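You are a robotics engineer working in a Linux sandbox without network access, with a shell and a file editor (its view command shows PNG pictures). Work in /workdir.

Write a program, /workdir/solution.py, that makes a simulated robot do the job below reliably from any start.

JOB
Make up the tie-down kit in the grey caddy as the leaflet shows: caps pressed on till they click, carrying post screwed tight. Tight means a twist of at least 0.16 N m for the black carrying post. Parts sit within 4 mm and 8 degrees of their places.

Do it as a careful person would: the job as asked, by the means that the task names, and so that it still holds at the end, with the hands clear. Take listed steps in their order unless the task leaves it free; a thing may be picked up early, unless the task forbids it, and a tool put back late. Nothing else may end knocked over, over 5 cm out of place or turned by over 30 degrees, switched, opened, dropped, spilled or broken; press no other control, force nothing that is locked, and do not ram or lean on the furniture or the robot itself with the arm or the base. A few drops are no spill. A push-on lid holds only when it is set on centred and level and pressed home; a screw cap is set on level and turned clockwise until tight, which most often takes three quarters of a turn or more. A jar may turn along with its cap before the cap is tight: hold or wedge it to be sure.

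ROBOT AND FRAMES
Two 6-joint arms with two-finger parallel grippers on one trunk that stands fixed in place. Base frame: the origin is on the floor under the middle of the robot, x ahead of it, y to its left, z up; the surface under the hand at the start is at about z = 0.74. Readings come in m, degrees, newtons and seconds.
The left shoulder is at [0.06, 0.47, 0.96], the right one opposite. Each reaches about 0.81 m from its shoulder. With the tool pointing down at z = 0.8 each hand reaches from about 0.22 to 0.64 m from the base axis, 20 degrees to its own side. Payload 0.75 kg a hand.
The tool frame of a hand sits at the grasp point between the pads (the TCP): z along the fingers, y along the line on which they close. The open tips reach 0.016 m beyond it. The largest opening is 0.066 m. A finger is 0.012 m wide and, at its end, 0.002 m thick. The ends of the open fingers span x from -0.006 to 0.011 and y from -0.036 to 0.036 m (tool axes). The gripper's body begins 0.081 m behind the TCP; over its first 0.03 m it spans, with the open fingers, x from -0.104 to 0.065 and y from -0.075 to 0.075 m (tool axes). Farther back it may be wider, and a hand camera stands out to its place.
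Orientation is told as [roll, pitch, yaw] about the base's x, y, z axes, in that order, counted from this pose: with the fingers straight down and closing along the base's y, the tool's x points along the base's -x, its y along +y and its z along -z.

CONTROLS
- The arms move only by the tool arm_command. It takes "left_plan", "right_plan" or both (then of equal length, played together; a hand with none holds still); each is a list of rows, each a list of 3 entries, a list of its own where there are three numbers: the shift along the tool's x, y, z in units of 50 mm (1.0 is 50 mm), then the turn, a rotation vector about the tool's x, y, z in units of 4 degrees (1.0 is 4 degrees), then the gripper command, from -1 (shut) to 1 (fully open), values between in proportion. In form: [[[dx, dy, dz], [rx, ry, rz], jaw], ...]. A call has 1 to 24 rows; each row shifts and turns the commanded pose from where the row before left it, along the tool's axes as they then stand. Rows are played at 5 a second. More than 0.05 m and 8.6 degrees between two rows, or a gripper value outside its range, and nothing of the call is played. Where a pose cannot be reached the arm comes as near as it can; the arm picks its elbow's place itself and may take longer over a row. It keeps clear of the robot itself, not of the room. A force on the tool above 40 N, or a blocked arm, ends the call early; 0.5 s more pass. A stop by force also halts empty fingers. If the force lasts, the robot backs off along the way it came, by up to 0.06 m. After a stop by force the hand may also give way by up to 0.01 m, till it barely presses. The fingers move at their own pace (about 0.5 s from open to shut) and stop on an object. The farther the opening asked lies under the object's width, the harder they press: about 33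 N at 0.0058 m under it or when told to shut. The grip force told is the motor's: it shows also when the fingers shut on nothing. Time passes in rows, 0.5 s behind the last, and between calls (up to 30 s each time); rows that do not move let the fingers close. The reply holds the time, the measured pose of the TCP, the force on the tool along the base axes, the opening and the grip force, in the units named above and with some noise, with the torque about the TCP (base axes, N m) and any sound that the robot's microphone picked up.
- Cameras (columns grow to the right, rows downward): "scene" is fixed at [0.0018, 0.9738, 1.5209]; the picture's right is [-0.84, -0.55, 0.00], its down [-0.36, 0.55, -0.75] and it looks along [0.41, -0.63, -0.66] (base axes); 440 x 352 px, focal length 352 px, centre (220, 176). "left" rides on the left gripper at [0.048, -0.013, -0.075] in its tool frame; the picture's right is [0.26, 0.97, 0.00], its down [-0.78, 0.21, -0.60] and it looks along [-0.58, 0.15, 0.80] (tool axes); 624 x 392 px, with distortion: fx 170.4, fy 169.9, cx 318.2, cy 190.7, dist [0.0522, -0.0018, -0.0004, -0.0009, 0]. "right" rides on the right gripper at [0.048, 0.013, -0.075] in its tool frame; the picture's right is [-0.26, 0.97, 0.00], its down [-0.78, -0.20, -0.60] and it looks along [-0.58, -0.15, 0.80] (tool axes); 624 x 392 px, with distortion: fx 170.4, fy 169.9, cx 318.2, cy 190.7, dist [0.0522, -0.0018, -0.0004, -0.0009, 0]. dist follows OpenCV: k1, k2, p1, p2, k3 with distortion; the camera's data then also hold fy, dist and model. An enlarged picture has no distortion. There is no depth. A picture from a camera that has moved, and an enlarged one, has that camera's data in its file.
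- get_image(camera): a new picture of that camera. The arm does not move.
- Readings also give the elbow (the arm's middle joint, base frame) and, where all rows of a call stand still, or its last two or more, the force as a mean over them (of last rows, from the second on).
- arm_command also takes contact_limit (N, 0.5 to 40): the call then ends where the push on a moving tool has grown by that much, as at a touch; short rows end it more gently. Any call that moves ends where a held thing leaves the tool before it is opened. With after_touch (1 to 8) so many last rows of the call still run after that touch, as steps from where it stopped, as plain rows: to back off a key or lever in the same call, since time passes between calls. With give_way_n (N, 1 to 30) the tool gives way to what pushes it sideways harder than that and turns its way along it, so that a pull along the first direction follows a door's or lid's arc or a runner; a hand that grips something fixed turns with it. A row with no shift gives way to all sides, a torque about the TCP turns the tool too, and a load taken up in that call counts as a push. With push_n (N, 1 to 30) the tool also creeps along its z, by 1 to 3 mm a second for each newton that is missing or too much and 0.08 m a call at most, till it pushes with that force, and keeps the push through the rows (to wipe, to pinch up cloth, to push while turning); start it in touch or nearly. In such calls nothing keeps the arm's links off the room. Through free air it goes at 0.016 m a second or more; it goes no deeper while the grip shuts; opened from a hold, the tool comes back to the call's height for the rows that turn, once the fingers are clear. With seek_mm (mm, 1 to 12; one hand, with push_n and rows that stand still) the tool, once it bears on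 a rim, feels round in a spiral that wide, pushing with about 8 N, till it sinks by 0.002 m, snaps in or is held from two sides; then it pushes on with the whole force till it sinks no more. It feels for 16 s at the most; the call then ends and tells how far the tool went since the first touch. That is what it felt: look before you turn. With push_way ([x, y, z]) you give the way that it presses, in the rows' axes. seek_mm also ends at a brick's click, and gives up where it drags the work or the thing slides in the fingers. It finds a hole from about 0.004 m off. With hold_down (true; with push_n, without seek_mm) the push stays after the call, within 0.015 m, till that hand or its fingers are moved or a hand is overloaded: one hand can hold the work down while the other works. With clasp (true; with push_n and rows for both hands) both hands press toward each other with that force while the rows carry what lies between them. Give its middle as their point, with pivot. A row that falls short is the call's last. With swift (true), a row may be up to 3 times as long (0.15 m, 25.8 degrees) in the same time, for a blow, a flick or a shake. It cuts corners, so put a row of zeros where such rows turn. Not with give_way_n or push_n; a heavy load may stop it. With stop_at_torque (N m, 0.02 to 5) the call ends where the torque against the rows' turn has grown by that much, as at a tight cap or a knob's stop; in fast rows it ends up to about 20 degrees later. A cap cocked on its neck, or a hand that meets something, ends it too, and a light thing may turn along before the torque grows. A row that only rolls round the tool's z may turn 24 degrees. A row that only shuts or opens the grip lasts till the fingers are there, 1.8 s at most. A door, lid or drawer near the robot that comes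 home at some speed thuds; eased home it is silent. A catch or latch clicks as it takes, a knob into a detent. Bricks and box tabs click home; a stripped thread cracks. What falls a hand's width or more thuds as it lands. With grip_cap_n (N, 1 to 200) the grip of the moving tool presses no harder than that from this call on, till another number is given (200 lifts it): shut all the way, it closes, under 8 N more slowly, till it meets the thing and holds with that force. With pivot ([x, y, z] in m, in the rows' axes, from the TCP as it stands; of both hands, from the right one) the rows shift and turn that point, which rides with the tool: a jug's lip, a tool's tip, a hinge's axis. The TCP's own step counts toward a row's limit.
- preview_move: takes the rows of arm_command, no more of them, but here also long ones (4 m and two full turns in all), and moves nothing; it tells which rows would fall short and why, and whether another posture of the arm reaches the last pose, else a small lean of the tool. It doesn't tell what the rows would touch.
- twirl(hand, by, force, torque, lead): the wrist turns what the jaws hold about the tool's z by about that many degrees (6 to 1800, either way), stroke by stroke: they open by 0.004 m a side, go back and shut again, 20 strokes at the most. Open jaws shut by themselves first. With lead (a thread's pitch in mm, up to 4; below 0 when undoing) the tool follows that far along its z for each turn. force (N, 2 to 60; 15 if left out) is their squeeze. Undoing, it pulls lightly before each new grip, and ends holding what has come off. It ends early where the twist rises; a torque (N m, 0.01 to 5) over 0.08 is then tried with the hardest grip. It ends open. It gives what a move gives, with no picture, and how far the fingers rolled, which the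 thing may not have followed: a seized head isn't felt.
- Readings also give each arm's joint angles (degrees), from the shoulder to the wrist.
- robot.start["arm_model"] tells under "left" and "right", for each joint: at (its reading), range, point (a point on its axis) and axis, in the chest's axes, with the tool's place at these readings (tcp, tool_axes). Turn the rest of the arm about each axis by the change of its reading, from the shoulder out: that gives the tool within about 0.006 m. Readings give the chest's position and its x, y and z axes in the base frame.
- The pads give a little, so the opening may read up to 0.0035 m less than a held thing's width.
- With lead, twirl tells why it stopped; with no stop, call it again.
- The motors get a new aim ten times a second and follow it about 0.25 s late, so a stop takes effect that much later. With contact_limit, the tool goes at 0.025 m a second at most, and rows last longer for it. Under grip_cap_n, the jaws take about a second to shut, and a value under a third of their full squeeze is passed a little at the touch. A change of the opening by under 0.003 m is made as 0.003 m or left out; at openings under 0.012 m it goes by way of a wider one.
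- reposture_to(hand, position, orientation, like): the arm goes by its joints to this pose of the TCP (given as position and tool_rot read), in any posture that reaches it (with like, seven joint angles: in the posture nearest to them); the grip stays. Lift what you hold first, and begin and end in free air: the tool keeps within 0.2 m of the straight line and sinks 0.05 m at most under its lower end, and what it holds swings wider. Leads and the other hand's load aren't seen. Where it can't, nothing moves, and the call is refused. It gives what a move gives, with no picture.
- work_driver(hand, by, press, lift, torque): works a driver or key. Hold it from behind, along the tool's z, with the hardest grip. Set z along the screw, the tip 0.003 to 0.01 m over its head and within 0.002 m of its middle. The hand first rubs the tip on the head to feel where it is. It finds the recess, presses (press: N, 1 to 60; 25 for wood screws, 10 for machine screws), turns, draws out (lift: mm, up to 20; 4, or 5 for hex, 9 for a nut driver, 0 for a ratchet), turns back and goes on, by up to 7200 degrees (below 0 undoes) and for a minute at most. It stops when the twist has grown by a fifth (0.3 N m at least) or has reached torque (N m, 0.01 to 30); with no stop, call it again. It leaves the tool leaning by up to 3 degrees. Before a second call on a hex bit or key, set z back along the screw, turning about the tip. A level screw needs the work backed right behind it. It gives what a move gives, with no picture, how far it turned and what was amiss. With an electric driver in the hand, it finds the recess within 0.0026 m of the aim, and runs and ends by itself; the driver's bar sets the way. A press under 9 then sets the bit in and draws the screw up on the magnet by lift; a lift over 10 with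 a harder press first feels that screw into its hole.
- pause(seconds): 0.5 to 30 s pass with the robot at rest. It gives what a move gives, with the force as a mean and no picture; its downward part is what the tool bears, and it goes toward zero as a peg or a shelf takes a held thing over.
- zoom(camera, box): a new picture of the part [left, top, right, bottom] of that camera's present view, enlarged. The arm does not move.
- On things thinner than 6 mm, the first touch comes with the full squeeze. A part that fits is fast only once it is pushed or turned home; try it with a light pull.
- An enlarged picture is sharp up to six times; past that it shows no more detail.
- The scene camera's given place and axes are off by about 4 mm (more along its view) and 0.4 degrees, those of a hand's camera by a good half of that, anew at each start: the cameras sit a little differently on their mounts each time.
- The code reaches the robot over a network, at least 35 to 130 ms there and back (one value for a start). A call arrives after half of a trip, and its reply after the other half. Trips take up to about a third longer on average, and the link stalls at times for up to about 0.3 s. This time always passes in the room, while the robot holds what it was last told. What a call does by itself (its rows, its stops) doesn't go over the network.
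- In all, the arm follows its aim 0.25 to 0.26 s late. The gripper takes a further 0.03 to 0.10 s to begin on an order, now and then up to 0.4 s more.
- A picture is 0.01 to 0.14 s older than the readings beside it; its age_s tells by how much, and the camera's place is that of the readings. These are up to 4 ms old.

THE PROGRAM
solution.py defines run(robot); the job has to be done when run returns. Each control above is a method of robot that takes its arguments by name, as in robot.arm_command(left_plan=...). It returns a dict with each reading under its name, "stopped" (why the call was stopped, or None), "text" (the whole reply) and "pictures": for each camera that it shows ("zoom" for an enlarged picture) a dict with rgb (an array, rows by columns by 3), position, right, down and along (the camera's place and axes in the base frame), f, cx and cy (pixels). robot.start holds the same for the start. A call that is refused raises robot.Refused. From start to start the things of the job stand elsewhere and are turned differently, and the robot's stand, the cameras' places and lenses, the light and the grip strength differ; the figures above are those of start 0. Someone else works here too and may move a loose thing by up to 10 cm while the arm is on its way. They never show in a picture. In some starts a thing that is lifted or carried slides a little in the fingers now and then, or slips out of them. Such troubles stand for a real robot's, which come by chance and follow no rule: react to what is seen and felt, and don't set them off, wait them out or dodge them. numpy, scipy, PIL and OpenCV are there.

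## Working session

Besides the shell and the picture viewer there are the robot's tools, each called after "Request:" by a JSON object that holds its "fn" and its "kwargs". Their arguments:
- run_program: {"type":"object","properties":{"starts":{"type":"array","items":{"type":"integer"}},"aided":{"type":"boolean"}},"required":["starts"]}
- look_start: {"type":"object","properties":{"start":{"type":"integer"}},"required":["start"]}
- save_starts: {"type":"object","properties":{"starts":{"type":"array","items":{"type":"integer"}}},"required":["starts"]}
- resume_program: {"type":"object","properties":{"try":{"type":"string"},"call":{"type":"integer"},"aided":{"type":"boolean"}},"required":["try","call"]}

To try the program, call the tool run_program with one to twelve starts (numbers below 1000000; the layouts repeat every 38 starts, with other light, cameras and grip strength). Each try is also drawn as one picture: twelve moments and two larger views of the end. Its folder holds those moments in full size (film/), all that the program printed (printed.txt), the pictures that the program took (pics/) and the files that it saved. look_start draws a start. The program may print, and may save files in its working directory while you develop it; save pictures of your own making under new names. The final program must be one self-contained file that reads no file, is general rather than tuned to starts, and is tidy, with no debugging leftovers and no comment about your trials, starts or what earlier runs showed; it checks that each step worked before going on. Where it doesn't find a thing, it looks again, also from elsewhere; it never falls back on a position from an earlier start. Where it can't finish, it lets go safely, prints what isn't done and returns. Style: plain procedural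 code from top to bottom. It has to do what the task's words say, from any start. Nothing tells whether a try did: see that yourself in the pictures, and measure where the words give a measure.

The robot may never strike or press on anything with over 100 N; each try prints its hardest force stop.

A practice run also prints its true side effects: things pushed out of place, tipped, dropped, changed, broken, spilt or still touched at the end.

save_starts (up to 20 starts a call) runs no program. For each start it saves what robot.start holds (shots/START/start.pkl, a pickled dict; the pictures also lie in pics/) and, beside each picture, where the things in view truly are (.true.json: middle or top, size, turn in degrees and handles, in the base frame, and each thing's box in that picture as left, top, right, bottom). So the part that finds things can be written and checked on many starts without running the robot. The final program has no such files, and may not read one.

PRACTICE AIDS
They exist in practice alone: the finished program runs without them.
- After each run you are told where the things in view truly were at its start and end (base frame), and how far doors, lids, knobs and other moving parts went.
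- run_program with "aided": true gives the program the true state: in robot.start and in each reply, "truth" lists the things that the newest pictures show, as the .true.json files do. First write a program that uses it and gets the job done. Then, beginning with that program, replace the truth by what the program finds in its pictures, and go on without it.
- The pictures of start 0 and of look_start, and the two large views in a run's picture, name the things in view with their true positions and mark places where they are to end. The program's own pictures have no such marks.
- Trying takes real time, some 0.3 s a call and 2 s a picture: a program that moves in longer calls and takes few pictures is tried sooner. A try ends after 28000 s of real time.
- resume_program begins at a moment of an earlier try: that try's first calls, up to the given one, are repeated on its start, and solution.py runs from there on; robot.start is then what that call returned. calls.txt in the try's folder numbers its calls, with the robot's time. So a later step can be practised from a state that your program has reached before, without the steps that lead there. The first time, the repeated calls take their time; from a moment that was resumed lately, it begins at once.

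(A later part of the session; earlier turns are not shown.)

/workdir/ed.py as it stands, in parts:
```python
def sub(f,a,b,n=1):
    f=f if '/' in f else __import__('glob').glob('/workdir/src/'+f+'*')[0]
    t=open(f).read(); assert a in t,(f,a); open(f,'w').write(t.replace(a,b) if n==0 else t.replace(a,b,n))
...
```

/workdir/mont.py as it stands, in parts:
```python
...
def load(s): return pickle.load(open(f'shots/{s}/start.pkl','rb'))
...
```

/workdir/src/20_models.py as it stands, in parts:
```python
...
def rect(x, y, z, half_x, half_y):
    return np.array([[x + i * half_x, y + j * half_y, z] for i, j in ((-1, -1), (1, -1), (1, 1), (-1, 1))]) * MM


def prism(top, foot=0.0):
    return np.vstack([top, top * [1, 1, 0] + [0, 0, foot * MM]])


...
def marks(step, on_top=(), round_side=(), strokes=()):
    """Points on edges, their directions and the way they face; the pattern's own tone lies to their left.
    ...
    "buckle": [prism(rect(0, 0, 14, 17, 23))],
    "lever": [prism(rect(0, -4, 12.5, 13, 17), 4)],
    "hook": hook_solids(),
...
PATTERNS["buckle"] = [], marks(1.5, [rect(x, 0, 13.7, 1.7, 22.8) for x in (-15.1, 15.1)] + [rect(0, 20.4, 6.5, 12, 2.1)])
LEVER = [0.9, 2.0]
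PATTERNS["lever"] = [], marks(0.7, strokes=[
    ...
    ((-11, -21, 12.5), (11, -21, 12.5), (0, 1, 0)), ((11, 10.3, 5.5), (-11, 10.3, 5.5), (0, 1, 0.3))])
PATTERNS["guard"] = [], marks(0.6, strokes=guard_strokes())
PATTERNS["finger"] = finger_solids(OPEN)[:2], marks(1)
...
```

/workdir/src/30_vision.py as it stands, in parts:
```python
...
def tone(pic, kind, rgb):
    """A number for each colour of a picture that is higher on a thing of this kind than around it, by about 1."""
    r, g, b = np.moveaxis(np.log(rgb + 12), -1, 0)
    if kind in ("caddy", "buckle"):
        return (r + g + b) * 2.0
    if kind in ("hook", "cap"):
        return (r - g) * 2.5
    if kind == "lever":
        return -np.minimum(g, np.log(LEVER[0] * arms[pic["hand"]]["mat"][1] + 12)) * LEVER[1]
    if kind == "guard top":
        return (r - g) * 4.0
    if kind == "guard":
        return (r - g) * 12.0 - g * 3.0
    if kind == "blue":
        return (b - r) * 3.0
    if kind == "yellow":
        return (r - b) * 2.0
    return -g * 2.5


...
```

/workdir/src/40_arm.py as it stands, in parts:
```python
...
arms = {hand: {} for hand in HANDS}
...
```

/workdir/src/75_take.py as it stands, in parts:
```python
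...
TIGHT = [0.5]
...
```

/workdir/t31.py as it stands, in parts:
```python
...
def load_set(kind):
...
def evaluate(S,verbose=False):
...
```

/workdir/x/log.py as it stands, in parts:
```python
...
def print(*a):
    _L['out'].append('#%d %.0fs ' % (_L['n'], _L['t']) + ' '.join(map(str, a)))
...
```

```bash
cd /workdir && cat src/75_take.py src/80_put.py src/90_run.py
```

```text
# ---------------------------------------------------------------- taking and setting down

def grip(hand, kind, pose, grasp):
    """Shuts the fingers on a thing at a measured pose."""
    arm, goal = arms[hand], pose @ grasp["pose"]
    top = TABLE + RIM * MM if kind == "caddy" else apply(pose, POINTS[kind])[:, 2].max()
    over = top - apply(goal, TIP)[:, 2].min()
    move(hand, raised(goal, over + 12 * MM), wide_gap(grasp["width"]))
    align(hand, raised(goal, over + 3 * MM), 1.5 * MM)
    lower(hand, goal)
    stay(hand, 3, 0.0)
    if abs(arm["gap"] + 1 * MM - grasp["width"]) > grasp["play"] or arm["gap"] < 1 * MM:
        stay(hand, 2, wide_gap(grasp["width"]))
        raise Trouble(f"the grip missed the {kind}")
    held = inv(grasp["pose"] @ nudge(offset(goal, tool(hand)) * [1, 0, 1, 0, 1, 0]))
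    arm["load"] = {"kind": kind, "held": held, "taken": held, "width": arm["gap"] + 1 * MM, "gap": arm["gap"],
                   "pinch": shift(*PINCH) @ spin(1, np.arctan2(-goal[2, 0], -goal[2, 2]))}


def take(part, seat):
    """Picks a part up for the next leg of its way. Returns the hand and where the leg ends, as plan does."""
    kind, looker = part["kind"], None
    for looks in range(6):
        cell["last seen"] = part["pose"]
        cost, hand, grasp, stop = plan(part, seat, 0.25 * looks ** 2)
        if cost >= BLOCKED:
            break
        if looker == hand and poised(hand, part["pose"] @ grasp["pose"]):
            forget(part)
            cell["misses"] += [part] * bool(part["stray"])
            grip(hand, kind, pose, grasp)
            move(hand, raised(pose @ grasp["pose"], 0.016), step=0.01)
            return hand, stop
        clear_way_for(hand)
        draw_heights()
        travel(hand, lookout(part["pose"] @ grasp["pose"]), OPEN)
        stay(hand)
        looker, pose = hand, inspect(hand, part)
        if pose is None:
            break
    forget(part)
    cell["misses"].append(part)
    raise Trouble(f"no way to take the {kind} to its place" if cost >= BLOCKED else f"the {kind} isn't where it was")


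def holding(hand):
    load = arms[hand]["load"]
    return bool(load) and arms[hand]["gap"] > max(load["gap"] - 4 * MM, load["gap"] / 2)


def load_pose(hand):
    return tool(hand) @ arms[hand]["load"]["held"]


def refit_load(pic):
    """Refits the held part's pose in the fingers; where it doesn't show as it was taken, it has slid or swung there."""
    arm, load = arms[pic["hand"]], pic["load"]
    kind = "lever" if load["kind"] == "buckle" else load["kind"]
    pinch, usual = inv(arm["mount"]) @ load["pinch"], inv(arm["mount"]) @ load["taken"]
    cover = hidden(pic, with_load=False)

    def refit(start, mm, degrees):
        sigma = np.r_[1.8 * MM, 0.7 * MM, mm * MM, 0.8 * DEG, degrees * DEG, 0.8 * DEG]
        T, found, _ = fit(pic, kind, start, screened(pic, kind, start), sigma, (8, 5, 3.5, 2.5, 2), inv(start) @ pinch)
        shown, due = (len(edges(pic, PATTERNS[kind], pose, cover)[0]) + 1 for pose in (T, usual))
        slid = offset(pinch, T @ inv(usual) @ pinch) * [1, 0, 1, 0, 1, 0]
        return found * min(1, 1.2 * shown / due) - norm(slid / spread(100, 200)), T, slid

    found, T, _ = refit(usual, TIGHT[0], 0.5)
    if found < 0.75:
        poses = pinch @ spin(1, np.arange(-36, 37, 4) * DEG) @ inv(pinch) @ usual
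        shifts = grid(1 * MM, (pinch[:3, 0], -10 * MM, 10 * MM), (pinch[:3, 2], -8 * MM, 14 * MM))
        starts = scan(pic, kind, poses, shifts, cover, 2.5)[:4] + [T]
        better, moved, slid = max((refit(start, 1.8, 2.5) for start in starts), key=lambda result: result[0])
        if better > max(found + 0.15, 0.45):
            T, load["taken"] = moved, load["pinch"] @ nudge(slid) @ inv(load["pinch"]) @ load["taken"]
    load["held"] = arm["mount"] @ T
    return found


TIGHT = [0.5]


def look_at_load(hand):
    """A picture of the held part, by which its pose in the fingers is renewed."""
    load = arms[hand]["load"]
    stay(hand)
    if not holding(hand):
        raise Trouble(f"the {load['kind']} has left the fingers")
    pic = look(hand, centre(load["kind"], load_pose(hand)), 1.7)
    refit_load(pic)
    return pic


def aim_for(hand, pose):
    """The pose for the held part, turned as suits the arm if it is round, and the cost of holding it there."""
    load = arms[hand]["load"]
    poses = pose @ TURNS[load["kind"]]
    tools = poses @ inv(load["held"])
    cost = costs(hand, raised(tools, 3 * MM), easy_gap(load["width"]))
    best = (cost + 0.15 * np.abs(joints_for(hand, tools)[:, 5] - arms[hand]["q"][5])).argmin()
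    return poses[best], cost[best]


def let_go(hand, rise):
    load = arms[hand]["load"]
    arms[hand]["load"] = None
    stay(hand, 3, easy_gap(load["width"]))
    move(hand, raised(tool(hand), rise), step=0.01)


def set_down(hand, stop):
    """Puts the held part on the table; returns it as a loose part."""
    load = arms[hand]["load"]
    kind = load["kind"]
    draw_heights()
    pose = aim_for(hand, stop)[0]
    travel(hand, raised(pose, 0.016) @ inv(load["held"]))
    look_at_load(hand)
    if leeway(joints_for(hand, pose @ inv(load["held"]))) < -2 * DEG:
        raise Trouble(f"the {kind} has swung in the fingers")
    move(hand, raised(pose, 0.012) @ inv(load["held"]))
    lower(hand, raised(pose, -1.5 * MM) @ inv(load["held"]))
    cell["last seen"] = pose
    let_go(hand, 0.04)
    if lean_of(kind, pose) > TIPPING[kind] * DEG:
        raise Trouble(f"the {kind} isn't upright yet")
    loose.append({"kind": kind, "pose": laid_flat(kind, pose), "score": 1.0, "stray": False})
    return loose[-1]


def put_aside(hand):
    """Sets the held part down on the bare table, where that is easiest."""
    load = arms[hand]["load"]
    draw_heights()
    stop = best_stop(load["kind"], [(0.0, hand, {"pose": inv(load["held"]), "width": load["width"]})], tool(hand)[:3, 3])[3]
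    if stop is None:
        raise Trouble(f"there is no room to set the {load['kind']} down")
    set_down(hand, stop)

# ---------------------------------------------------------------- putting parts in

ENTRY = {"buckle": 22, "hook": 28, "blue": 69.5, "yellow": 69.5, "cap": 69.5, "guard": 25.5, "post": 24.5}
FASTENED = ("cap", "post")
PROUD = {"cap": 5 * MM, "post": 7 * MM}
PROBES = ((0, 0), (-2.2, 0), (2.2, 0), (0, -1.8), (0, 1.8), (0, 0))
REACH = {"post": 0.575, "cap": 0.615}


def caddy_in(pic, things=()):
    """The caddy's pose as this hand finds it from here; None if it isn't about where it was."""
    for rough, enough, mm, degrees in ((False, 0.55, 1.5, 0.5), (True, 0.65, 15, 4), (False, 0.42, 0, 0)):
        T, found, info = sight_caddy(pic, caddy_pose(), rough, things)
        if found > enough:
            doubt_caddy(mm, degrees)
            if learn(pic, T, info):
                T = sight_caddy(pic, caddy_pose(), False, things)[0] if rough else T
                draw_heights()
                return camera(pic) @ T
    return None


def caddy_below(hand):
    """Measures both the held part and the caddy under it."""
    caddy = caddy_in(look_at_load(hand))
    if caddy is None:
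        raise Trouble("the caddy isn't where it was")
    return caddy


def beyond_reach(caddy):
    """By how much a seat lies too far from the shoulders; caps and post need a hand that is about upright."""
    return max(min(norm((caddy @ seat)[:2, 3] - shoulder(hand)[:2]) for hand in HANDS) - REACH.get(kind, 0.7)
               for kind, seat in SEATS[len(seated):])


def in_the_way(caddy):
    """How many loose parts the caddy would touch at this pose."""
    return sum((np.abs(apply(inv(caddy) @ part["pose"], POINTS[part["kind"]])[:, :2]) < [0.175, 0.115]).all(1).any()
               for part in loose)


def draw_caddy_near(urgent):
    """Slides a caddy that stands too far off nearer by its wall; unless that is urgent, only where the way is free."""
    caddy = caddy_pose()
    if beyond_reach(caddy) <= 0:
        return
    slides = [shift(*r * spin(2, a)[:3, 0]) for r in np.arange(0.015, 0.2, 0.01) for a in np.arange(90, 271, 10) * DEG]
    slides = [slide for slide in slides if beyond_reach(slide @ caddy) < -0.005]
    slide = min(slides, key=lambda slide: norm(slide[:2, 3]) + 0.03 * in_the_way(slide @ caddy))
    if in_the_way(slide @ caddy) and not urgent:
        return
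    draw_heights()
    way = slide[:2, 3] / norm(slide[:2, 3])
    levers = np.array([(caddy @ grasp["pose"])[:2, 3] - caddy[:2, 3] for grasp in GRASPS["caddy"]])
    cost = grasp_costs("caddy", [caddy], wide_gap)[0, ..., 0] + 40 * np.abs(levers @ [-way[1], way[0]]) - 10 * levers @ way
    h, g = np.unravel_index(cost.argmin(), cost.shape)
    hand, grasp = HANDS[h], GRASPS["caddy"][g]
    clear_way_for(hand)
    travel(hand, raised(caddy @ grasp["pose"], 0.08), OPEN)
    stay(hand)
    seen = caddy_in(look(hand, caddy[:3, 3], 1.2))
    if seen is None or apart(seen, caddy) > 0.02:
        raise Trouble("the caddy isn't where it was")
    grip(hand, "caddy", seen, grasp)
    try:
        move(hand, slide @ tool(hand), step=0.006)
    finally:
        let_go(hand, 0.04)
    find_caddy(hand)


def misfit(kind, pose, seat):
    """How far a part is from its seat: sideways, upward, and by what angle."""
    d = offset(seat, pose)
    lean = np.arccos(min(1, seat[:3, 2] @ pose[:3, 2]))
    return norm(d[:2]), d[2], lean if kind in ROUND + ("post",) else norm(d[3:])


def insert(hand, seat):
    """Lowers the held part onto its seat, by what the hand's camera shows. Returns with the part still held.

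    Where it is blocked though the hand was on the spot, the next try is made a little to one side.
    """
    load = arms[hand]["load"]
    kind, caddy = load["kind"], caddy_pose()
    entry, foot = ENTRY[kind] * MM - seat[2, 3], POINTS[kind][POINTS[kind][:, 2] < 0.6 * MM]
    draw_heights()
    pose, cost = aim_for(hand, caddy @ seat)
    seat = inv(caddy) @ pose

    def over(height):
        across = tool(hand)[:3, 1]
        x, y, _ = np.array(probes[0]) * MM @ [np.cross(across, [0, 0, 1]), across]
        goal = shift(x, y, height) @ caddy @ seat @ inv(load["held"])
        if cost >= BLOCKED or leeway(joints_for(hand, goal)) < -3 * DEG:
            raise Trouble(f"the {kind} can't be brought to its seat as it is held")
        return goal

    cell["heard"], probes = "", list(PROBES)
    travel(hand, over(entry + 0.014))
    for _ in PROBES:
        for _ in range(4):
            caddy = caddy_below(hand)
            if apart(tool(hand), over(0)) < 4 * MM:
                break
            move(hand, over(entry + 0.012))
        align(hand, over(entry + 0.003), 0.9 * MM)
        lower(hand, over(1 * MM))
        if "snap" in cell["heard"]:
            return
        on_the_spot = apart(tool(hand), over(0)) < 1.5 * MM
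        caddy = caddy_below(hand)
        aside, above, angle = misfit(kind, load_pose(hand), caddy @ seat)
        heights = apply(inv(caddy @ seat) @ load_pose(hand), foot)[:, 2]
        print(f"{kind}: {aside / MM:.1f} mm aside, {above / MM:.1f} mm above, {angle / DEG:.1f} degrees off its seat")
        guided = above < entry - 3 * MM if kind in FASTENED else above < 5 * MM or heights.max() < min(entry - 4.5 * MM, 12 * MM)
        if guided and aside < 4.5 * MM and angle < 12 * DEG:
            return
        probes = probes[int(on_the_spot):]
        move(hand, raised(tool(hand), entry + 0.012 - heights.min()), step=0.01)
    raise Trouble(f"the {kind} didn't go onto its seat")


def on_seat(hand, kind, seat, proud=0.0):
    """The pose of a part that has been let go, if it is on its seat or stands no more than proud above; else None."""
    stay(hand, 2, max(arms[hand]["asked"], 0.05))
    place = centre(kind, caddy_pose() @ seat)
    pic = look(hand, place, np.clip(norm(place - (tool(hand) @ arms[hand]["mount"])[:3, 3]) / 0.085, 1.7, 3))
    caddy = caddy_in(pic, [(kind, caddy_pose() @ seat)])
    if caddy is None:
        raise Trouble("the caddy isn't where it was")
    T = inv(camera(pic)) @ raised(caddy @ seat, proud / 2)
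    sigma = np.r_[2 * MM, 2 * MM, 2 * MM + proud / 3, 2 * DEG, 2 * DEG, 4 * DEG]
    T, found, _ = max((fit(pic, kind, start, screened(pic, kind, start), sigma, (10, 6, 4, 2.5, 2))
                       for start in T @ spin(2, np.array([0, 15, 30] if kind == "post" else [0]) * DEG)), key=lambda result: result[1])
    aside, above, angle = misfit(kind, camera(pic) @ T, caddy @ seat)
    print(f"   let go: found {found:.2f} {aside / MM:.1f} mm aside, {above / MM:.1f} mm above, {angle / DEG:.1f} degrees")
    slack = proud + 2 * MM * (kind == "guard")
    if found > 0.42 and aside < 3.6 * MM and -5.5 * MM < above < 3.6 * MM + slack and angle < 7 * DEG + 10 * slack:
        return camera(pic) @ T
    return None


def click_on(hand, seat):
    """Presses a cap that sits loose on its spindle home, with the shut fingertips and the hand as upright as can be."""
    for _ in range(3):
        if "snap" in cell["heard"]:
            return
        cap = on_seat(hand, "cap", seat, PROUD["cap"])
        if cap is None:
            raise Trouble("the cap doesn't sit on its spindle")
        poses = cap @ TURNS["cap"][:, None] @ [grasp["pose"] for grasp in grasps(0, 0, 20, 16, (0,), 0, 0.0, range(0, 30, 4))]
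        cost = costs(hand, raised(poses, 0.004), 0.0) + 30 * (1 + poses[..., 2, 2])
        touch = poses.reshape(-1, 4, 4)[cost.argmin()]
        tips = apply(touch, TIP)
        touch = shift(*apply(cap, np.array([0, 0, 0.016])) - tips[tips[:, 2] < tips[:, 2].min() + 1.5 * MM].mean(0)) @ touch
        travel(hand, raised(touch, 0.02), 0.0)
        align(hand, raised(touch, 0.007), 1.5 * MM)
        lower(hand, touch)
        bear_down(hand, touch)
        move(hand, raised(touch, 0.03), step=0.012)
    if "snap" not in cell["heard"]:
        raise Trouble("the cap didn't click")


def tighten(hand):
    """Turns on in small steps; returns whether the twist has come to about twice the 0.16 N m that count as tight."""
    twists = []
    while len(twists) < 20 and max(twists, default=0) < 0.42:
        wind(hand, 1, 1.5 * DEG)
        twists.append(arms[hand]["twist"])
    return twists[-1] >= 0.42 or np.mean(twists[-3:]) > 0.28


def screw_on(hand):
    """Turns the post that stands on its stud clockwise till it is tight, pressing down so that the caddy stays."""
    arm, place, tight = arms[hand], tool(hand)[:3, 3], False
    for stroke in range(1, 12):
        while arm["q"][5] < 130 * DEG and not tight:
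            free = wind(hand, min(24, int((140 - arm["q"][5] / DEG) / 3.5)), 3.5 * DEG, stop_at_torque=0.15)
            tight = (not free or arm["twist"] > 0.2) and tighten(hand)
        resync(hand)
        if tight:
            return
        stay(hand, 2, wide_gap(arm["load"]["width"]))
        roll(hand, -165 * DEG, 8 * DEG)
        move(hand, raised(shift(*place - tool(hand)[:3, 3]), -min(stroke * 1.1, 6) * MM) @ tool(hand))
        stay(hand, 3, 0.0)
        if not holding(hand):
            break
    raise Trouble("the post didn't get tight")


def grip_standing_post(hand, seat):
    """Takes hold again of a post that stands on its stud; returns the hand that holds it."""
    cost = grasp_costs("post", [caddy_pose() @ seat], wide_gap)[0, :, 0]
    h, t = np.unravel_index(cost.argmin(), cost.shape)
    hand, grasp = HANDS[h], dict(GRASPS["post"][0], pose=TURNS["post"][t] @ GRASPS["post"][0]["pose"])
    clear_way_for(hand)
    travel(hand, raised(caddy_pose() @ seat @ grasp["pose"], 0.05), OPEN)
    pose = on_seat(hand, "post", seat, PROUD["post"])
    if pose is None:
        raise Trouble("the post doesn't stand on its stud")
    grip(hand, "post", shift(*pose[:3, 3] - (caddy_pose() @ seat)[:3, 3]) @ caddy_pose() @ seat, grasp)
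    return hand

# ---------------------------------------------------------------- the job

def begin(robot):
    cell.clear()
    cell.update(robot=robot, heard="", misses=[], state=np.zeros(33), covariance=np.diag(np.r_[ERROR_SPREAD, ERROR_SPREAD, 0, 0, 0] ** 2))
    loose.clear()
    seated.clear()
    take_readings(robot.start)
    for n, hand in enumerate(HANDS):
        arm, lens = arms[hand], robot.start["pictures"][hand]
        mount = inv(forward(hand, arm["q"])) @ given_pose(lens)
        arm.update({"errors": cell["state"][15 * n:15 * n + 15], "lens": lens, "given mount": mount, "mount": mount.copy(),
                    "lag": np.zeros((2, 6)), "asked": OPEN, "load": None, "parked": False, "tips": []})
        resync(hand)
        move(hand, raised(tool(hand), max(0, 1.0 - tool(hand)[2, 3])))


def fetch(kind, seat):
    """Gets a part of this kind into a hand that can put it on the seat, a fallen one first; returns that hand."""
    if not any(part["kind"] == kind for part in loose):
        find_stray(survey(), kind, cell["last seen"])
    parts = [part for part in loose if part["kind"] == kind]
    if not parts:
        raise Trouble(f"no {kind} is in sight")
    part = min(parts, key=lambda part: min(plan(part, seat)[0], BLOCKED) - 5 * part["score"] - 50 * part["stray"])
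    for _ in range(7):
        hand, stop = take(part, seat)
        if stop is None:
            return hand
        part = set_down(hand, stop)
    raise Trouble(f"the {kind} didn't get near enough to its seat")


def bring(kind, seat, urgent):
    """Brings a part of this kind onto its seat; returns the hand, which still holds it."""
    hand = next((hand for hand in HANDS if holding(hand)), None)
    if not hand:
        draw_caddy_near(urgent or kind in FASTENED)
        hand = fetch(kind, seat)
    insert(hand, seat)
    return hand


def finish(hand, kind, seat):
    """Fastens a part that is on its seat where the leaflet asks for it, lets it go and checks that it sits well."""
    cell["last seen"] = caddy_pose() @ seat
    if kind == "post" and not holding(hand):
        hand = grip_standing_post(hand, seat)
    try:
        if kind == "post":
            screw_on(hand)
    finally:
        if arms[hand]["load"]:
            let_go(hand, 0.04)
    if kind == "cap":
        click_on(hand, seat)
    if on_seat(hand, kind, seat) is None:
        raise Trouble(f"the {kind} doesn't sit on its seat")


def recover(kind, seat):
    """After a failed step, draws the hand up and looks what has changed. Returns the hand if the part is on its seat."""
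    hand = min(HANDS, key=lambda hand: arms[hand]["parked"])
    arm, caddy = arms[hand], caddy_pose()
    resync(hand)
    if arm["load"]:
        cell["last seen"] = load_pose(hand)
    if not holding(hand):
        arm["load"] = None
        stay(hand, 2, min(OPEN, max(arm["asked"], arm["gap"] + 0.008)))
    move(hand, raised(tool(hand), np.clip(TABLE + 0.13 - tool(hand)[2, 3], 0.02, 0.08)), step=0.015)
    place = centre(kind, cell["last seen"])
    pics = look_near(hand, place)
    if sum(map(learn_from, pics)) > 1:
        find_caddy(hand)
    if arm["load"]:
        if norm(offset(caddy, caddy_pose()) / spread(10, 3)) < 1:
            put_aside(hand)
        return None
    if norm((place - centre(kind, caddy @ seat))[:2]) < 0.06:
        look_near(hand, centre(kind, caddy_pose() @ seat), 1)
        if on_seat(hand, kind, seat, PROUD.get(kind, 0.0)) is not None:
            return hand
    find_stray(pics, kind, cell["last seen"])
    note_parts(pics)
    return None


def fit_in(kind, seat):
    """Does one step of the leaflet, trying again where it fails; returns whether it is done."""
    for attempt in range(12):
        try:
            hand = recover(kind, seat) if attempt else None
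            finish(hand or bring(kind, seat, attempt > 1), kind, seat)
            seated.append((kind, seat))
            return True
        except (Trouble, cell["robot"].Refused) as trouble:
            print(trouble)
    return False


def withdraw():
    """Sets down what is still held and takes both hands clear."""
    for hand in HANDS:
        with suppress(Trouble, cell["robot"].Refused):
            if holding(hand):
                put_aside(hand)
        with suppress(Trouble, cell["robot"].Refused):
            park(hand)


def run(robot):
    begin(robot)
    for _ in range(3):
        with suppress(Trouble, robot.Refused):
            survey()
            cell["last seen"] = caddy_pose()
            break
    for kind, seat in SEATS:
        if "last seen" not in cell or not fit_in(kind, seat):
            break
    withdraw()
    left = [kind for kind, _ in SEATS[len(seated):]]
    print("Not done: " + ", ".join(left) if left else "The kit is made up.")
```

```bash
cd /workdir && cat t31.py && cat t32.py && cat off.py && cat x/log.py && cat ed.py && cat build.py && ls; free -m; df -h /workdir | tail -1
```

```text
exec(open('off.py').read()); setup(0)
np.set_printoptions(precision=1,suppress=True,linewidth=200)
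D=pickle.load(open('bk.pkl','rb'))
def load_set(kind):
    S=[]
    for d in D:
        if d['kind']!=kind: continue
        p=restore(d['run'],d['call']); h=p['hand']; ld=p['load']
        if d['first']: t0=ld['taken'].copy(); key=d['run']
        elif 't0' not in dir() or key!=d['run'] or d['call']-last>25: continue
        last=d['call']
        up=t0[:3,2]; ld['pinch']=shift(*PINCH)@spin(1,np.arctan2(-up[0],-up[2])); ld['taken']=t0.copy(); draw_heights()
        p.pop('P'); S.append((d,p,cell['heights'].astype(np.float16),cell['state'].copy(),dict(arms[h],lens=None)))
    return S
def evaluate(S,verbose=False):
    out=[]
    for d,p,H,st,a in S:
        h=p['hand']; cell['heights']=H; arms[h].update(a); arms[h]['errors']=st[15*HANDS.index(h):][:15]
        q=dict(p,load=dict(p['load'])); k=d['kind']; f=refit_load(q); E=inv(d['Tc'])@inv(a['mount'])@q['load']['held']
        e=(centre(k,E)-centre(k,d['B']))/MM; lean=np.arccos(min(1,E[2,2]))/DEG
        out.append([*e,lean-d['tilt'],f,d['first'],q['load']['taken'] is not p['load']['taken']])
        if verbose and (norm(e[:2])>2.2 or abs(e[2])>3 or abs(lean-d['tilt'])>4): print('   ',d['run'],d['call'],d['first'],e,'lean %.0f true %d f%.2f cf%.2f'%(lean,d['tilt'],f,d['cf']),out[-1][-1])
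    o=np.array(out); s=''
    for first in(1,0):
        x=o[o[:,5]==first]; s+='n%d mean %s sd %s f %.2f low %d wide %d bad %d | '%(len(x),x[:,:3].mean(0),x[:,:4].std(0),np.median(x[:,4]),(x[:,4]<.75).sum(),x[:,6].sum(),(norm(x[:,:2],axis=1)>2).sum())
    return s
def lever(yf=-20.3,zf=5.5,yt=-20,yb=10.4,yb2=10.4,zb=5.5,y1=1):
    PATTERNS["lever"] = [], marks(0.7, strokes=[
    ((13, -19, 13.7), (13, y1, 13.7), (0, 0, 1)), ((-13, y1, 13.7), (-13, -19, 13.7), (0, 0, 1)),
    ((10, yb, 12.5), (-10, yb, 12.5), (0, -1, 0.4)), ((-10, yf, zf), (10, yf, zf), (0, -1, 0.3)),
    ((-10, yt, 12.5), (10, yt, 12.5), (0, 1, 0.2)), ((10, yb2, zb), (-10, yb2, zb), (0, 1, 0.1))])
if __name__=='__main__':
    S=load_set('buckle'); print('old',evaluate(S)); lever()
    for LEVER[:] in ([.7,2.5],[.9,2],[1.1,1.6],[3,1.2]): print(LEVER,evaluate(S))
    LEVER[:]=.9,2; evaluate(S,True)
exec(open('t31.py').read().split("if __name__")[0])
kind=sys.argv[1]; S=load_set(kind); lever(); ims=[]; _f=fit; log=[]
def fit(pic,kind,T,cover,*a,**k):
    r=_f(pic,kind,T,cover,*a,**k); log.append((r,cover,kind)); return r
for s in S:
    log.clear(); evaluate.__globals__['fit']=fit
    import warnings; warnings.simplefilter('ignore')
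    d,p=s[:2]; evaluate([s])
    (T,f,_),cover,k=log[0]
    if f<.72 and (d['first'] or len(sys.argv)>2):
        R=100; u=np.clip(pixels(p,apply(T,MIDDLES[kind])).astype(int),[R,R],[624-R,388-R])
        im=draw(p,[edges(p,PATTERNS[k],T,cover)[1][::3]])[u[1]-R:u[1]+R,u[0]-R:u[0]+R].copy(); im=cv2.resize(im,(300,300)); cv2.putText(im,'%s %d %.2f'%(d['run'][1:3]+d['run'][9:],d['call'],f),(3,14),0,.5,(0,255,255),1); ims.append(im)
tile(ims[:20],5)
exec(open('/workdir/vl.py').read().split("if __name__")[0])
import copy,functools,time
loadL=functools.lru_cache(3)(loadL)
NAME={'hook':'hook','blue strap':'blue','yellow':'yellow','cap':'cap','guard':'guard','buckle':'buckle','post':'post','caddy':'caddy'}
def restore(run,call,image=True):
    L=loadL(run); call=min(L['pics'],key=lambda c:abs(c-call)); P=copy.deepcopy(L['pics'][call]); h=P['hand']
    if 'given mount' not in arms['left']: setup(0)
    cell.update(state=P['state'],covariance=P['cov'].astype(float),bare=L['bare'].copy(),table=L['table'],heard='',misses=[])
    for k,hh in enumerate(HANDS):
        last=[p for p in L['pics'].values() if p['hand']==hh][-1]
        arms[hh].update(errors=cell['state'][15*k:15*k+15],mat=last['mat'],mount=last['mount'],load=None,q=last['q'])
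    arms[h].update(q=P['q'],gap=P['gap'],load=P['load']); loose[:]=P['loose']; seated[:]=P['seated']
    if not image: return P
    p=picof(run,L,call); p.update(hand=h,q=P['q'],gap=P['gap'],load=P['load'],P=P,call=call)
    return p
def truths(p):
    return [([v for k,v in NAME.items() if k in t['name']][0],np.array(t['centre']),t['yaw'],t['tilt']) for t in (p.get('truth') or []) if any(k in t['name'] for k in NAME)]
def calls_by(run,name): return [c for c,P in loadL(run)['pics'].items() if name in P['by']]

# ======================== development harness
import pickle, traceback, builtins, time as _time
np.set_printoptions(precision=1, suppress=True, linewidth=200)
_L = dict(calls=[], fits=[], lag=[], n=0, npic=0, t=0, truth=[], out=[])
def print(*a):
    _L['out'].append('#%d %.0fs ' % (_L['n'], _L['t']) + ' '.join(map(str, a)))
class _Rec:
    def __init__(s, r): s.r = r; s.start = r.start; s.Refused = r.Refused
    def __getattr__(s, name):
        def f(**k):
            r = getattr(s.r, name)(**k); _L['n'] += 1; _L['t'] = r.get('t', _L['t'])
            if name != 'zoom': _L['last'] = r
            if 'truth' in r: _L['truth'] = r['truth']
            for p in r['pictures'].values(): p['call'] = _L['n']; p['truth'] = r.get('truth')
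            _L['calls'].append((name, k, dict(r, pictures={c: {a: b for a, b in p.items() if a != 'rgb'} for c, p in r['pictures'].items()})))
            extra = [x for x in r if not x.startswith(('left', 'right', 'chest')) and x not in ('t', 'text', 'stopped', 'pictures', 'truth')]
            extra = [x for x in extra if x != 'stops so far']
            if name not in ('zoom', 'preview_move') and (extra or r['stopped']): 'force on the tool changed' in str(r['stopped']) and not r.get('heard') or print('   !', name, {x[:60]: str(r[x])[:150] for x in extra if x != 'stops so far'} or '', r['stopped'] if not extra else '')
            return r
        return f
_fit = fit
def fit(pic, kind, T, cover, sigma, *a, **k):
    res = _fit(pic, kind, T, cover, sigma, *a, **k)
    shape = k.get('pattern') or PATTERNS[kind]
    _L['fits'].append(dict(call=pic.get('call'), kind=kind, T0=T, T=res[0], found=float(res[1]), info=res[2], hand=pic['hand'], q=pic['q'], gap=pic['gap'], C=camera(pic),
                           mount=arms[pic['hand']]['mount'], u=edges(pic, shape, res[0], cover)[1].astype(np.float32), truth=pic.get('truth'), by=traceback.extract_stack(limit=2)[0].name, sigma=sigma, args=a, cover=cv2.imencode('.png', cover)[1]))
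    return res
_follow = follow
def follow(hand, path, *a, **k):
    q0 = arms[hand]['q']; r = _follow(hand, path, *a, **k)
    _L['lag'].append(dict(h=hand, call=_L['n'], q0=q0, before=path[-2] if len(path) > 1 else q0, goal=path[-1], q=arms[hand]['q'], aim=arms[hand]['aim'], F=_L['last'][hand + '_force'], opt=k, load=bool(arms[hand]['load']), by=traceback.extract_stack(limit=3)[0].name))
    return r
_plan = plan
def plan(part, seat, *a):
    r = _plan(part, seat, *a)
    if traceback.extract_stack(limit=2)[0].name == 'take' and r[2]:
        G = part['pose'] @ r[2]['pose']
        print('  plan', part['kind'], centre(part['kind'], part['pose']) / MM, 'STRAY' * bool(part['stray']), 'cost %.1f' % r[0], r[1], 'w%d' % round(r[2]['width'] / MM), 'tilt %.0f' % (np.arccos(-G[2, 2] * .9999) / DEG), 'stop', None if r[3] is None else r[3][:2, 3] / MM)
    return r
_survey = survey
def survey():
    r = _survey()
    print('survey', cell['state'][30:] / [MM, MM, DEG], ' '.join('%s(%.0f,%.0f|%.2f)' % (p['kind'], *centre(p['kind'], p['pose'])[:2] / MM, p['score']) for p in sorted(loose, key=lambda p: p['kind'])))
    cv2.imwrite('map%d.png' % _L['n'], (cell['bare'] * 120 + cell['table'] * 100).astype(np.uint8))
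    for h in HANDS: print('  ', h, arms[h]['errors'] / np.r_[MM, MM, MM, [DEG] * 6, spread(1, 1)], (arms[h]['mount'] - arms[h]['given mount'])[:3, 3] / MM)
    return r
_ta = tumbled_at
def tumbled_at(pics, place, kind, before):
    s, P = _ta(pics, place, kind, before); c = centre(kind, P)
    tr = [(t['centre'], t['yaw'], t['tilt']) for p in pics[:1] for t in p.get('truth') or [] if kind in t['name'] and norm(np.array(t['centre']) - c) < .04]
    print('  stray?', kind, '%.2f' % s, c / MM, 'lean %.0f' % (np.arccos(P[2, 2] * .9999) / DEG), 'in' if over_caddy(c) else 'out', tr[:1])
    return s, P
_lal = look_at_load
def look_at_load(hand, *a):
    h0 = arms[hand]['load']['held']; n = len(_L['fits']); pic = _lal(hand, *a); P = shift(*PINCH)
    d = offset(P, arms[hand]['load']['held'] @ inv(h0) @ P) / spread(1, 1); f = [round(x['found'], 2) for x in _L['fits'][n:]]
    _L.setdefault('held', []).append((_L['n'], arms[hand]['load']['kind'], d, f))
    if norm(d[:3]) > 2.5 or norm(d[3:]) > 4 or max(f) < .5: print('   held moved', d, f)
    return pic
import copy
_look = look
def look(hand, point=None, zoom=1.0):
    pic = _look(hand, point, zoom); a = arms[hand]
    _L.setdefault('pics', {})[_L['n']] = copy.deepcopy(dict(hand=hand, q=pic['q'], gap=pic['gap'], load=pic['load'], mount=a['mount'], mat=a.get('mat'), state=cell['state'], cov=cell['covariance'].astype(np.float32), point=point, zoom=zoom,
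        seated=seated, loose=loose, last=cell.get('last seen'), by=[f.name for f in traceback.extract_stack(limit=4)[:3]], part=_L.get('part')))
    return pic
_inspect = inspect
def inspect(hand, part):
    _L['part'] = copy.deepcopy(part); r = _inspect(hand, part); _L['part'] = None; return r
_run = run
def run(robot):
    t0 = _time.time(); robot = _Rec(robot)
    try: globals().get('trial', _run)(robot)
    except Exception: print(traceback.format_exc())
    _L.update(final=_L['truth'], nseated=len(seated), caddy=caddy_pose(), bare=cell.get('bare'), table=cell.get('table'))
    open('out.txt', 'w').write('\n'.join(_L['out']))
    pickle.dump(_L, open('L.pkl', 'wb'))
    builtins.print('seated', len(seated), 'real s', round(_time.time() - t0), _L['out'][-1][-60:].replace('\n', ' '))
def sub(f,a,b,n=1):
    f=f if '/' in f else __import__('glob').glob('/workdir/src/'+f+'*')[0]
    t=open(f).read(); assert a in t,(f,a); open(f,'w').write(t.replace(a,b) if n==0 else t.replace(a,b,n))
def func(f,name,new):
    import re
    f=f if '/' in f else __import__('glob').glob('/workdir/src/'+f+'*')[0]
    t=open(f).read(); m=re.search(r'^def %s\(.*?(?=^\S|\Z)'%name,t,re.S|re.M) ; 
    m=re.search(r'^def %s\(.*?\n(?=\n\n\S|\Z)'%name,t,re.S|re.M); assert m,name
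    open(f,'w').write(t[:m.start()]+new.strip('\n')+'\n'+t[m.end():] if new else t[:m.start()]+t[m.end()+2:])
#!/usr/bin/env python3
"""build.py [extra.py ...]: solution.py = src/*.py (+ extras for development)"""
import glob,sys
t='\n'.join(open(f).read().rstrip('\n')+'\n' for f in sorted(glob.glob('/workdir/src/*.py'))+sys.argv[1:])
open('/workdir/solution.py','w').write(t); compile(t,'solution.py','exec'); print(len(t.splitlines()),'lines')
G.json
acc.py
acc2.py
an_err.py
an_err2.py
ba.pkl
ba2.py
ba_caddy.py
ba_parts.py
bk.pkl
build.py
cl.py
cr.py
dev.py
drops.py
dump.py
e7
e8
e9
ed.py
err.pkl
exlib.py
kin.py
lag3.py
lag4.py
lagfit.py
lay.py
lay2.py
lg.py
lg.sh
mkb.py
mkb2.py
mont.py
mv.py
mv2.py
off.py
pics
plot.py
pr.py
runs
shots
solution.py
src
src_bak1
src_bak2
src_bak3
src_bak4
start0
stiff.py
t1.py
t10.py
t11.py
t12.py
t13.py
t14.py
t15.py
t16.py
t17.py
t18.py
t19.py
t2.py
t20.py
t21.py
t22.py
t23.py
t24.py
t25.py
t26.py
t27.py
t28.py
t29.py
t3.py
t30.py
t31.py
t32.py
t4.py
t5.py
t6.py
t7.py
t8.py
t9.py
t_b.py
t_g.py
t_h.py
t_post.py
t_reach.py
tile.py
tr.py
v
vis0.py
vl.py
x
               total        used        free      shared  buff/cache   available
Mem:            3984         356        3211          13         646        3627
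Swap:              0           0           0
/dev/vda        252G  4.1G   78G   5% /
```

```bash
cd /workdir && python3 - <<'E'
from ed import *
t=open('src/20_models.py').read()
a=t.index('LEVER = [0.9'); b=t.index('PATTERNS["guard"] = ')
t=t[:a]+'''PATTERNS["lever"] = [], marks(0.7, strokes=[
    ((13, -19, 13.7), (13, 1, 13.7), (0, 0, 1)), ((-13, 1, 13.7), (-13, -19, 13.7), (0, 0, 1)),
    ((10, 10.4, 12.5), (-10, 10.4, 12.5), (0, -1, 0.4)), ((-10, -20.3, 5.5), (10, -20.3, 5.5), (0, -1, 0.3)),
    ((-10, -20, 12.5), (10, -20, 12.5), (0, 1, 0.2)), ((10, 10.4, 5.5), (-10, 10.4, 5.5), (0, 1, 0.1))])
'''+t[b:]
t=t.replace('"lever": [prism(rect(0, -4, 12.5, 13, 17), 4)]','"lever": [prism(rect(0, -4.9, 12.5, 12.3, 15.5), 5)]')
open('src/20_models.py','w').write(t)
sub('30','np.log(LEVER[0] * arms[pic["hand"]]["mat"][1] + 12)) * LEVER[1]','np.log(0.9 * arms[pic["hand"]]["mat"][1] + 12)) * 2.0')
sub('75','if found < 0.75:','if found < TIGHT[1]:')
sub('75','if better > max(found + 0.15, 0.45):','if better > max(found + TIGHT[2], 0.45):')
sub('75','TIGHT = [0.5]','TIGHT = [0.5, 0.75, 0.15]')
E
cat > t33.py <<'E'
exec(open('t31.py').read().split("if __name__")[0])
for kind in sys.argv[1:]:
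    S=load_set(kind); print(kind,len(S))
    for TIGHT[:] in ([.5,.75,.15],[.5,.75,.25],[.5,.6,.25],[.5,0,0],[1,.75,.2]): print(TIGHT,evaluate(S),flush=True)
    TIGHT[:]=.5,.75,.25; evaluate(S,True)
E
python3 -c "
import pickle,collections;D=pickle.load(open('bk.pkl','rb'));print(collections.Counter(d['kind'] for d in D))"; cat mkb2.py; time python3 t33.py buckle
```

```text
Counter({'guard': 262, 'buckle': 130, 'hook': 128, 'blue': 41, 'yellow': 40})
exec(open('off.py').read())
import glob
D=[]
for run in sorted(os.path.basename(p) for g in ('020*','021*','022*','023*') for p in glob.glob('runs/'+g) if os.path.exists(p+'/L.pkl')):
    L=loadL(run); first=None
    for c in calls_by(run,'caddy_below'):
        P=L['pics'][c]
        kind=P['load']['kind']
        if kind in('cap','post'): continue
        F=[f for f in L['fits'] if f['call']==c]; cad=[f for f in F if f['kind']=='caddy']
        tr=truths(dict(truth=L['calls'][c-1][2].get('truth'))); tc=[t for t in tr if t[0]=='caddy']
        take=max(x for x in calls_by(run,'inspect') if x<c); isfirst=take!=first; first=take
        if not cad or cad[-1]['found']<.55 or not tc: continue
        # smooth the rounded caddy truth over the run
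        Tc=cad[-1]['T']; C=flat(*tc[0][1][:2],TABLE,tc[0][2]*DEG); E=inv(Tc)@inv(P['mount'])@P['load']['taken']
        cand=[(norm(apply(inv(C),x[1])-centre(kind,E)),x) for x in tr if x[0]==kind]
        if not cand: continue
        d,x=min(cand,key=lambda x:x[0])
        if d>.014: continue
        p=restore(run,c); m=apply(inv(C),x[1]); B=shift(*m)@spin(2,(x[2]-tc[0][2]+180*(kind=='guard'))*DEG)@shift(*-MIDDLES[kind])
        D.append(dict(kind=kind,Tt=true_tool(P['hand'],P['q'],P['state'][15*HANDS.index(P['hand']):][:15]),run=run,call=c,first=isfirst,pic={k:p[k] for k in('f','cx','cy','hand','q','gap','load')},Tc=Tc,B=B,tilt=x[3],mount=P['mount'],mat=P['mat'],cf=cad[-1]['found']))
pickle.dump(D,open('bk.pkl','wb')); print(len(D),sum(d['first'] for d in D))
buckle 111
[0.5, 0.75, 0.15] n47 mean [-0.  -0.1  0.3] sd [0.8 0.8 1.1 1.2] f 0.92 low 10 wide 7 bad 2 | n64 mean [ 0.  -0.1  0.1] sd [0.7 1.2 1.5 2.2] f 0.87 low 15 wide 9 bad 7 | 
[0.5, 0.75, 0.25] n47 mean [-0.1  0.2  0.1] sd [0.8 1.4 1.1 1. ] f 0.92 low 10 wide 2 bad 4 | n64 mean [-0. -0. -0.] sd [0.7 1.1 1.3 1.9] f 0.87 low 15 wide 6 bad 6 | 
[0.5, 0.6, 0.25] n47 mean [-0.1  0.2  0.1] sd [0.8 1.4 1.1 1. ] f 0.92 low 10 wide 2 bad 4 | n64 mean [-0.  -0.  -0.1] sd [0.6 1.1 1.1 1.9] f 0.87 low 15 wide 4 bad 6 | 
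[0.5, 0, 0] n47 mean [-0.1  0.2 -0. ] sd [0.8 1.5 0.8 0.9] f 0.92 low 10 wide 0 bad 5 | n64 mean [-0.   0.3 -0.2] sd [0.7 1.8 1.  1.6] f 0.87 low 15 wide 0 bad 8 | 
[1, 0.75, 0.2] n47 mean [ 0.  -0.1  0.7] sd [0.9 0.9 1.2 1.1] f 0.91 low 9 wide 5 bad 3 | n64 mean [0.  0.  0.6] sd [0.7 1.3 1.5 1.9] f 0.89 low 14 wide 5 bad 9 | 
    021_start1 139 True [0.2 2.3 0. ] lean 1 true 1 f0.69 cf0.74 False
    021_start12 148 True [ 0.4  7.4 -0.9] lean 1 true 0 f0.65 cf0.64 False
    021_start12 151 False [ 0.5 -1.6  0.6] lean 7 true 3 f0.53 cf0.81 True
    021_start12 157 False [-0.6 -2.9  0.8] lean 7 true 3 f0.56 cf0.65 True
    021_start25 239 False [-1.1 -0.7  6. ] lean 1 true 1 f0.62 cf0.71 True
    021_start29 143 False [ 0.1 -1.8 -0.6] lean 2 true 8 f0.50 cf0.76 True
    021_start29 172 False [ 0.7 -1.2 -0.3] lean 12 true 5 f0.77 cf0.70 False
    023_start10 113 True [ 3.5 -0.2  0.4] lean 1 true 0 f0.89 cf0.85 False
    023_start10 173 False [-0.8  2.9  2.1] lean 1 true 4 f0.95 cf0.63 False
    023_start39 145 False [0.  4.2 0.5] lean 4 true 2 f0.66 cf0.70 True
    023_start4 349 True [ 0.  -1.   3.3] lean 3 true 1 f0.53 cf0.81 True
    023_start75 210 True [ 0.4 -1.2  3.2] lean 2 true 2 f0.48 cf0.87 True
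real	0m25.673s
user	0m24.889s
sys	0m0.799s
```

```bash
cd /workdir && sed -i 's/for TIGHT\[:\] in (.*): print/for TIGHT[:] in ([.5,.75,.15],[1,.75,.15],[1.8,.75,.15],[.5,0,0]): print/; s/TIGHT\[:\]=.5,.75,.25/TIGHT[:]=.5,.75,.15/' t33.py && (python3 t33.py hook blue > /tmp/a.txt 2>&1 & python3 t33.py guard yellow > /tmp/b.txt 2>&1; wait); cat /tmp/a.txt /tmp/b.txt
```

```text
Shell command timed out.
Tool interaction exceeded 880.0 seconds.
```

```bash

```

```text
(no output)
```

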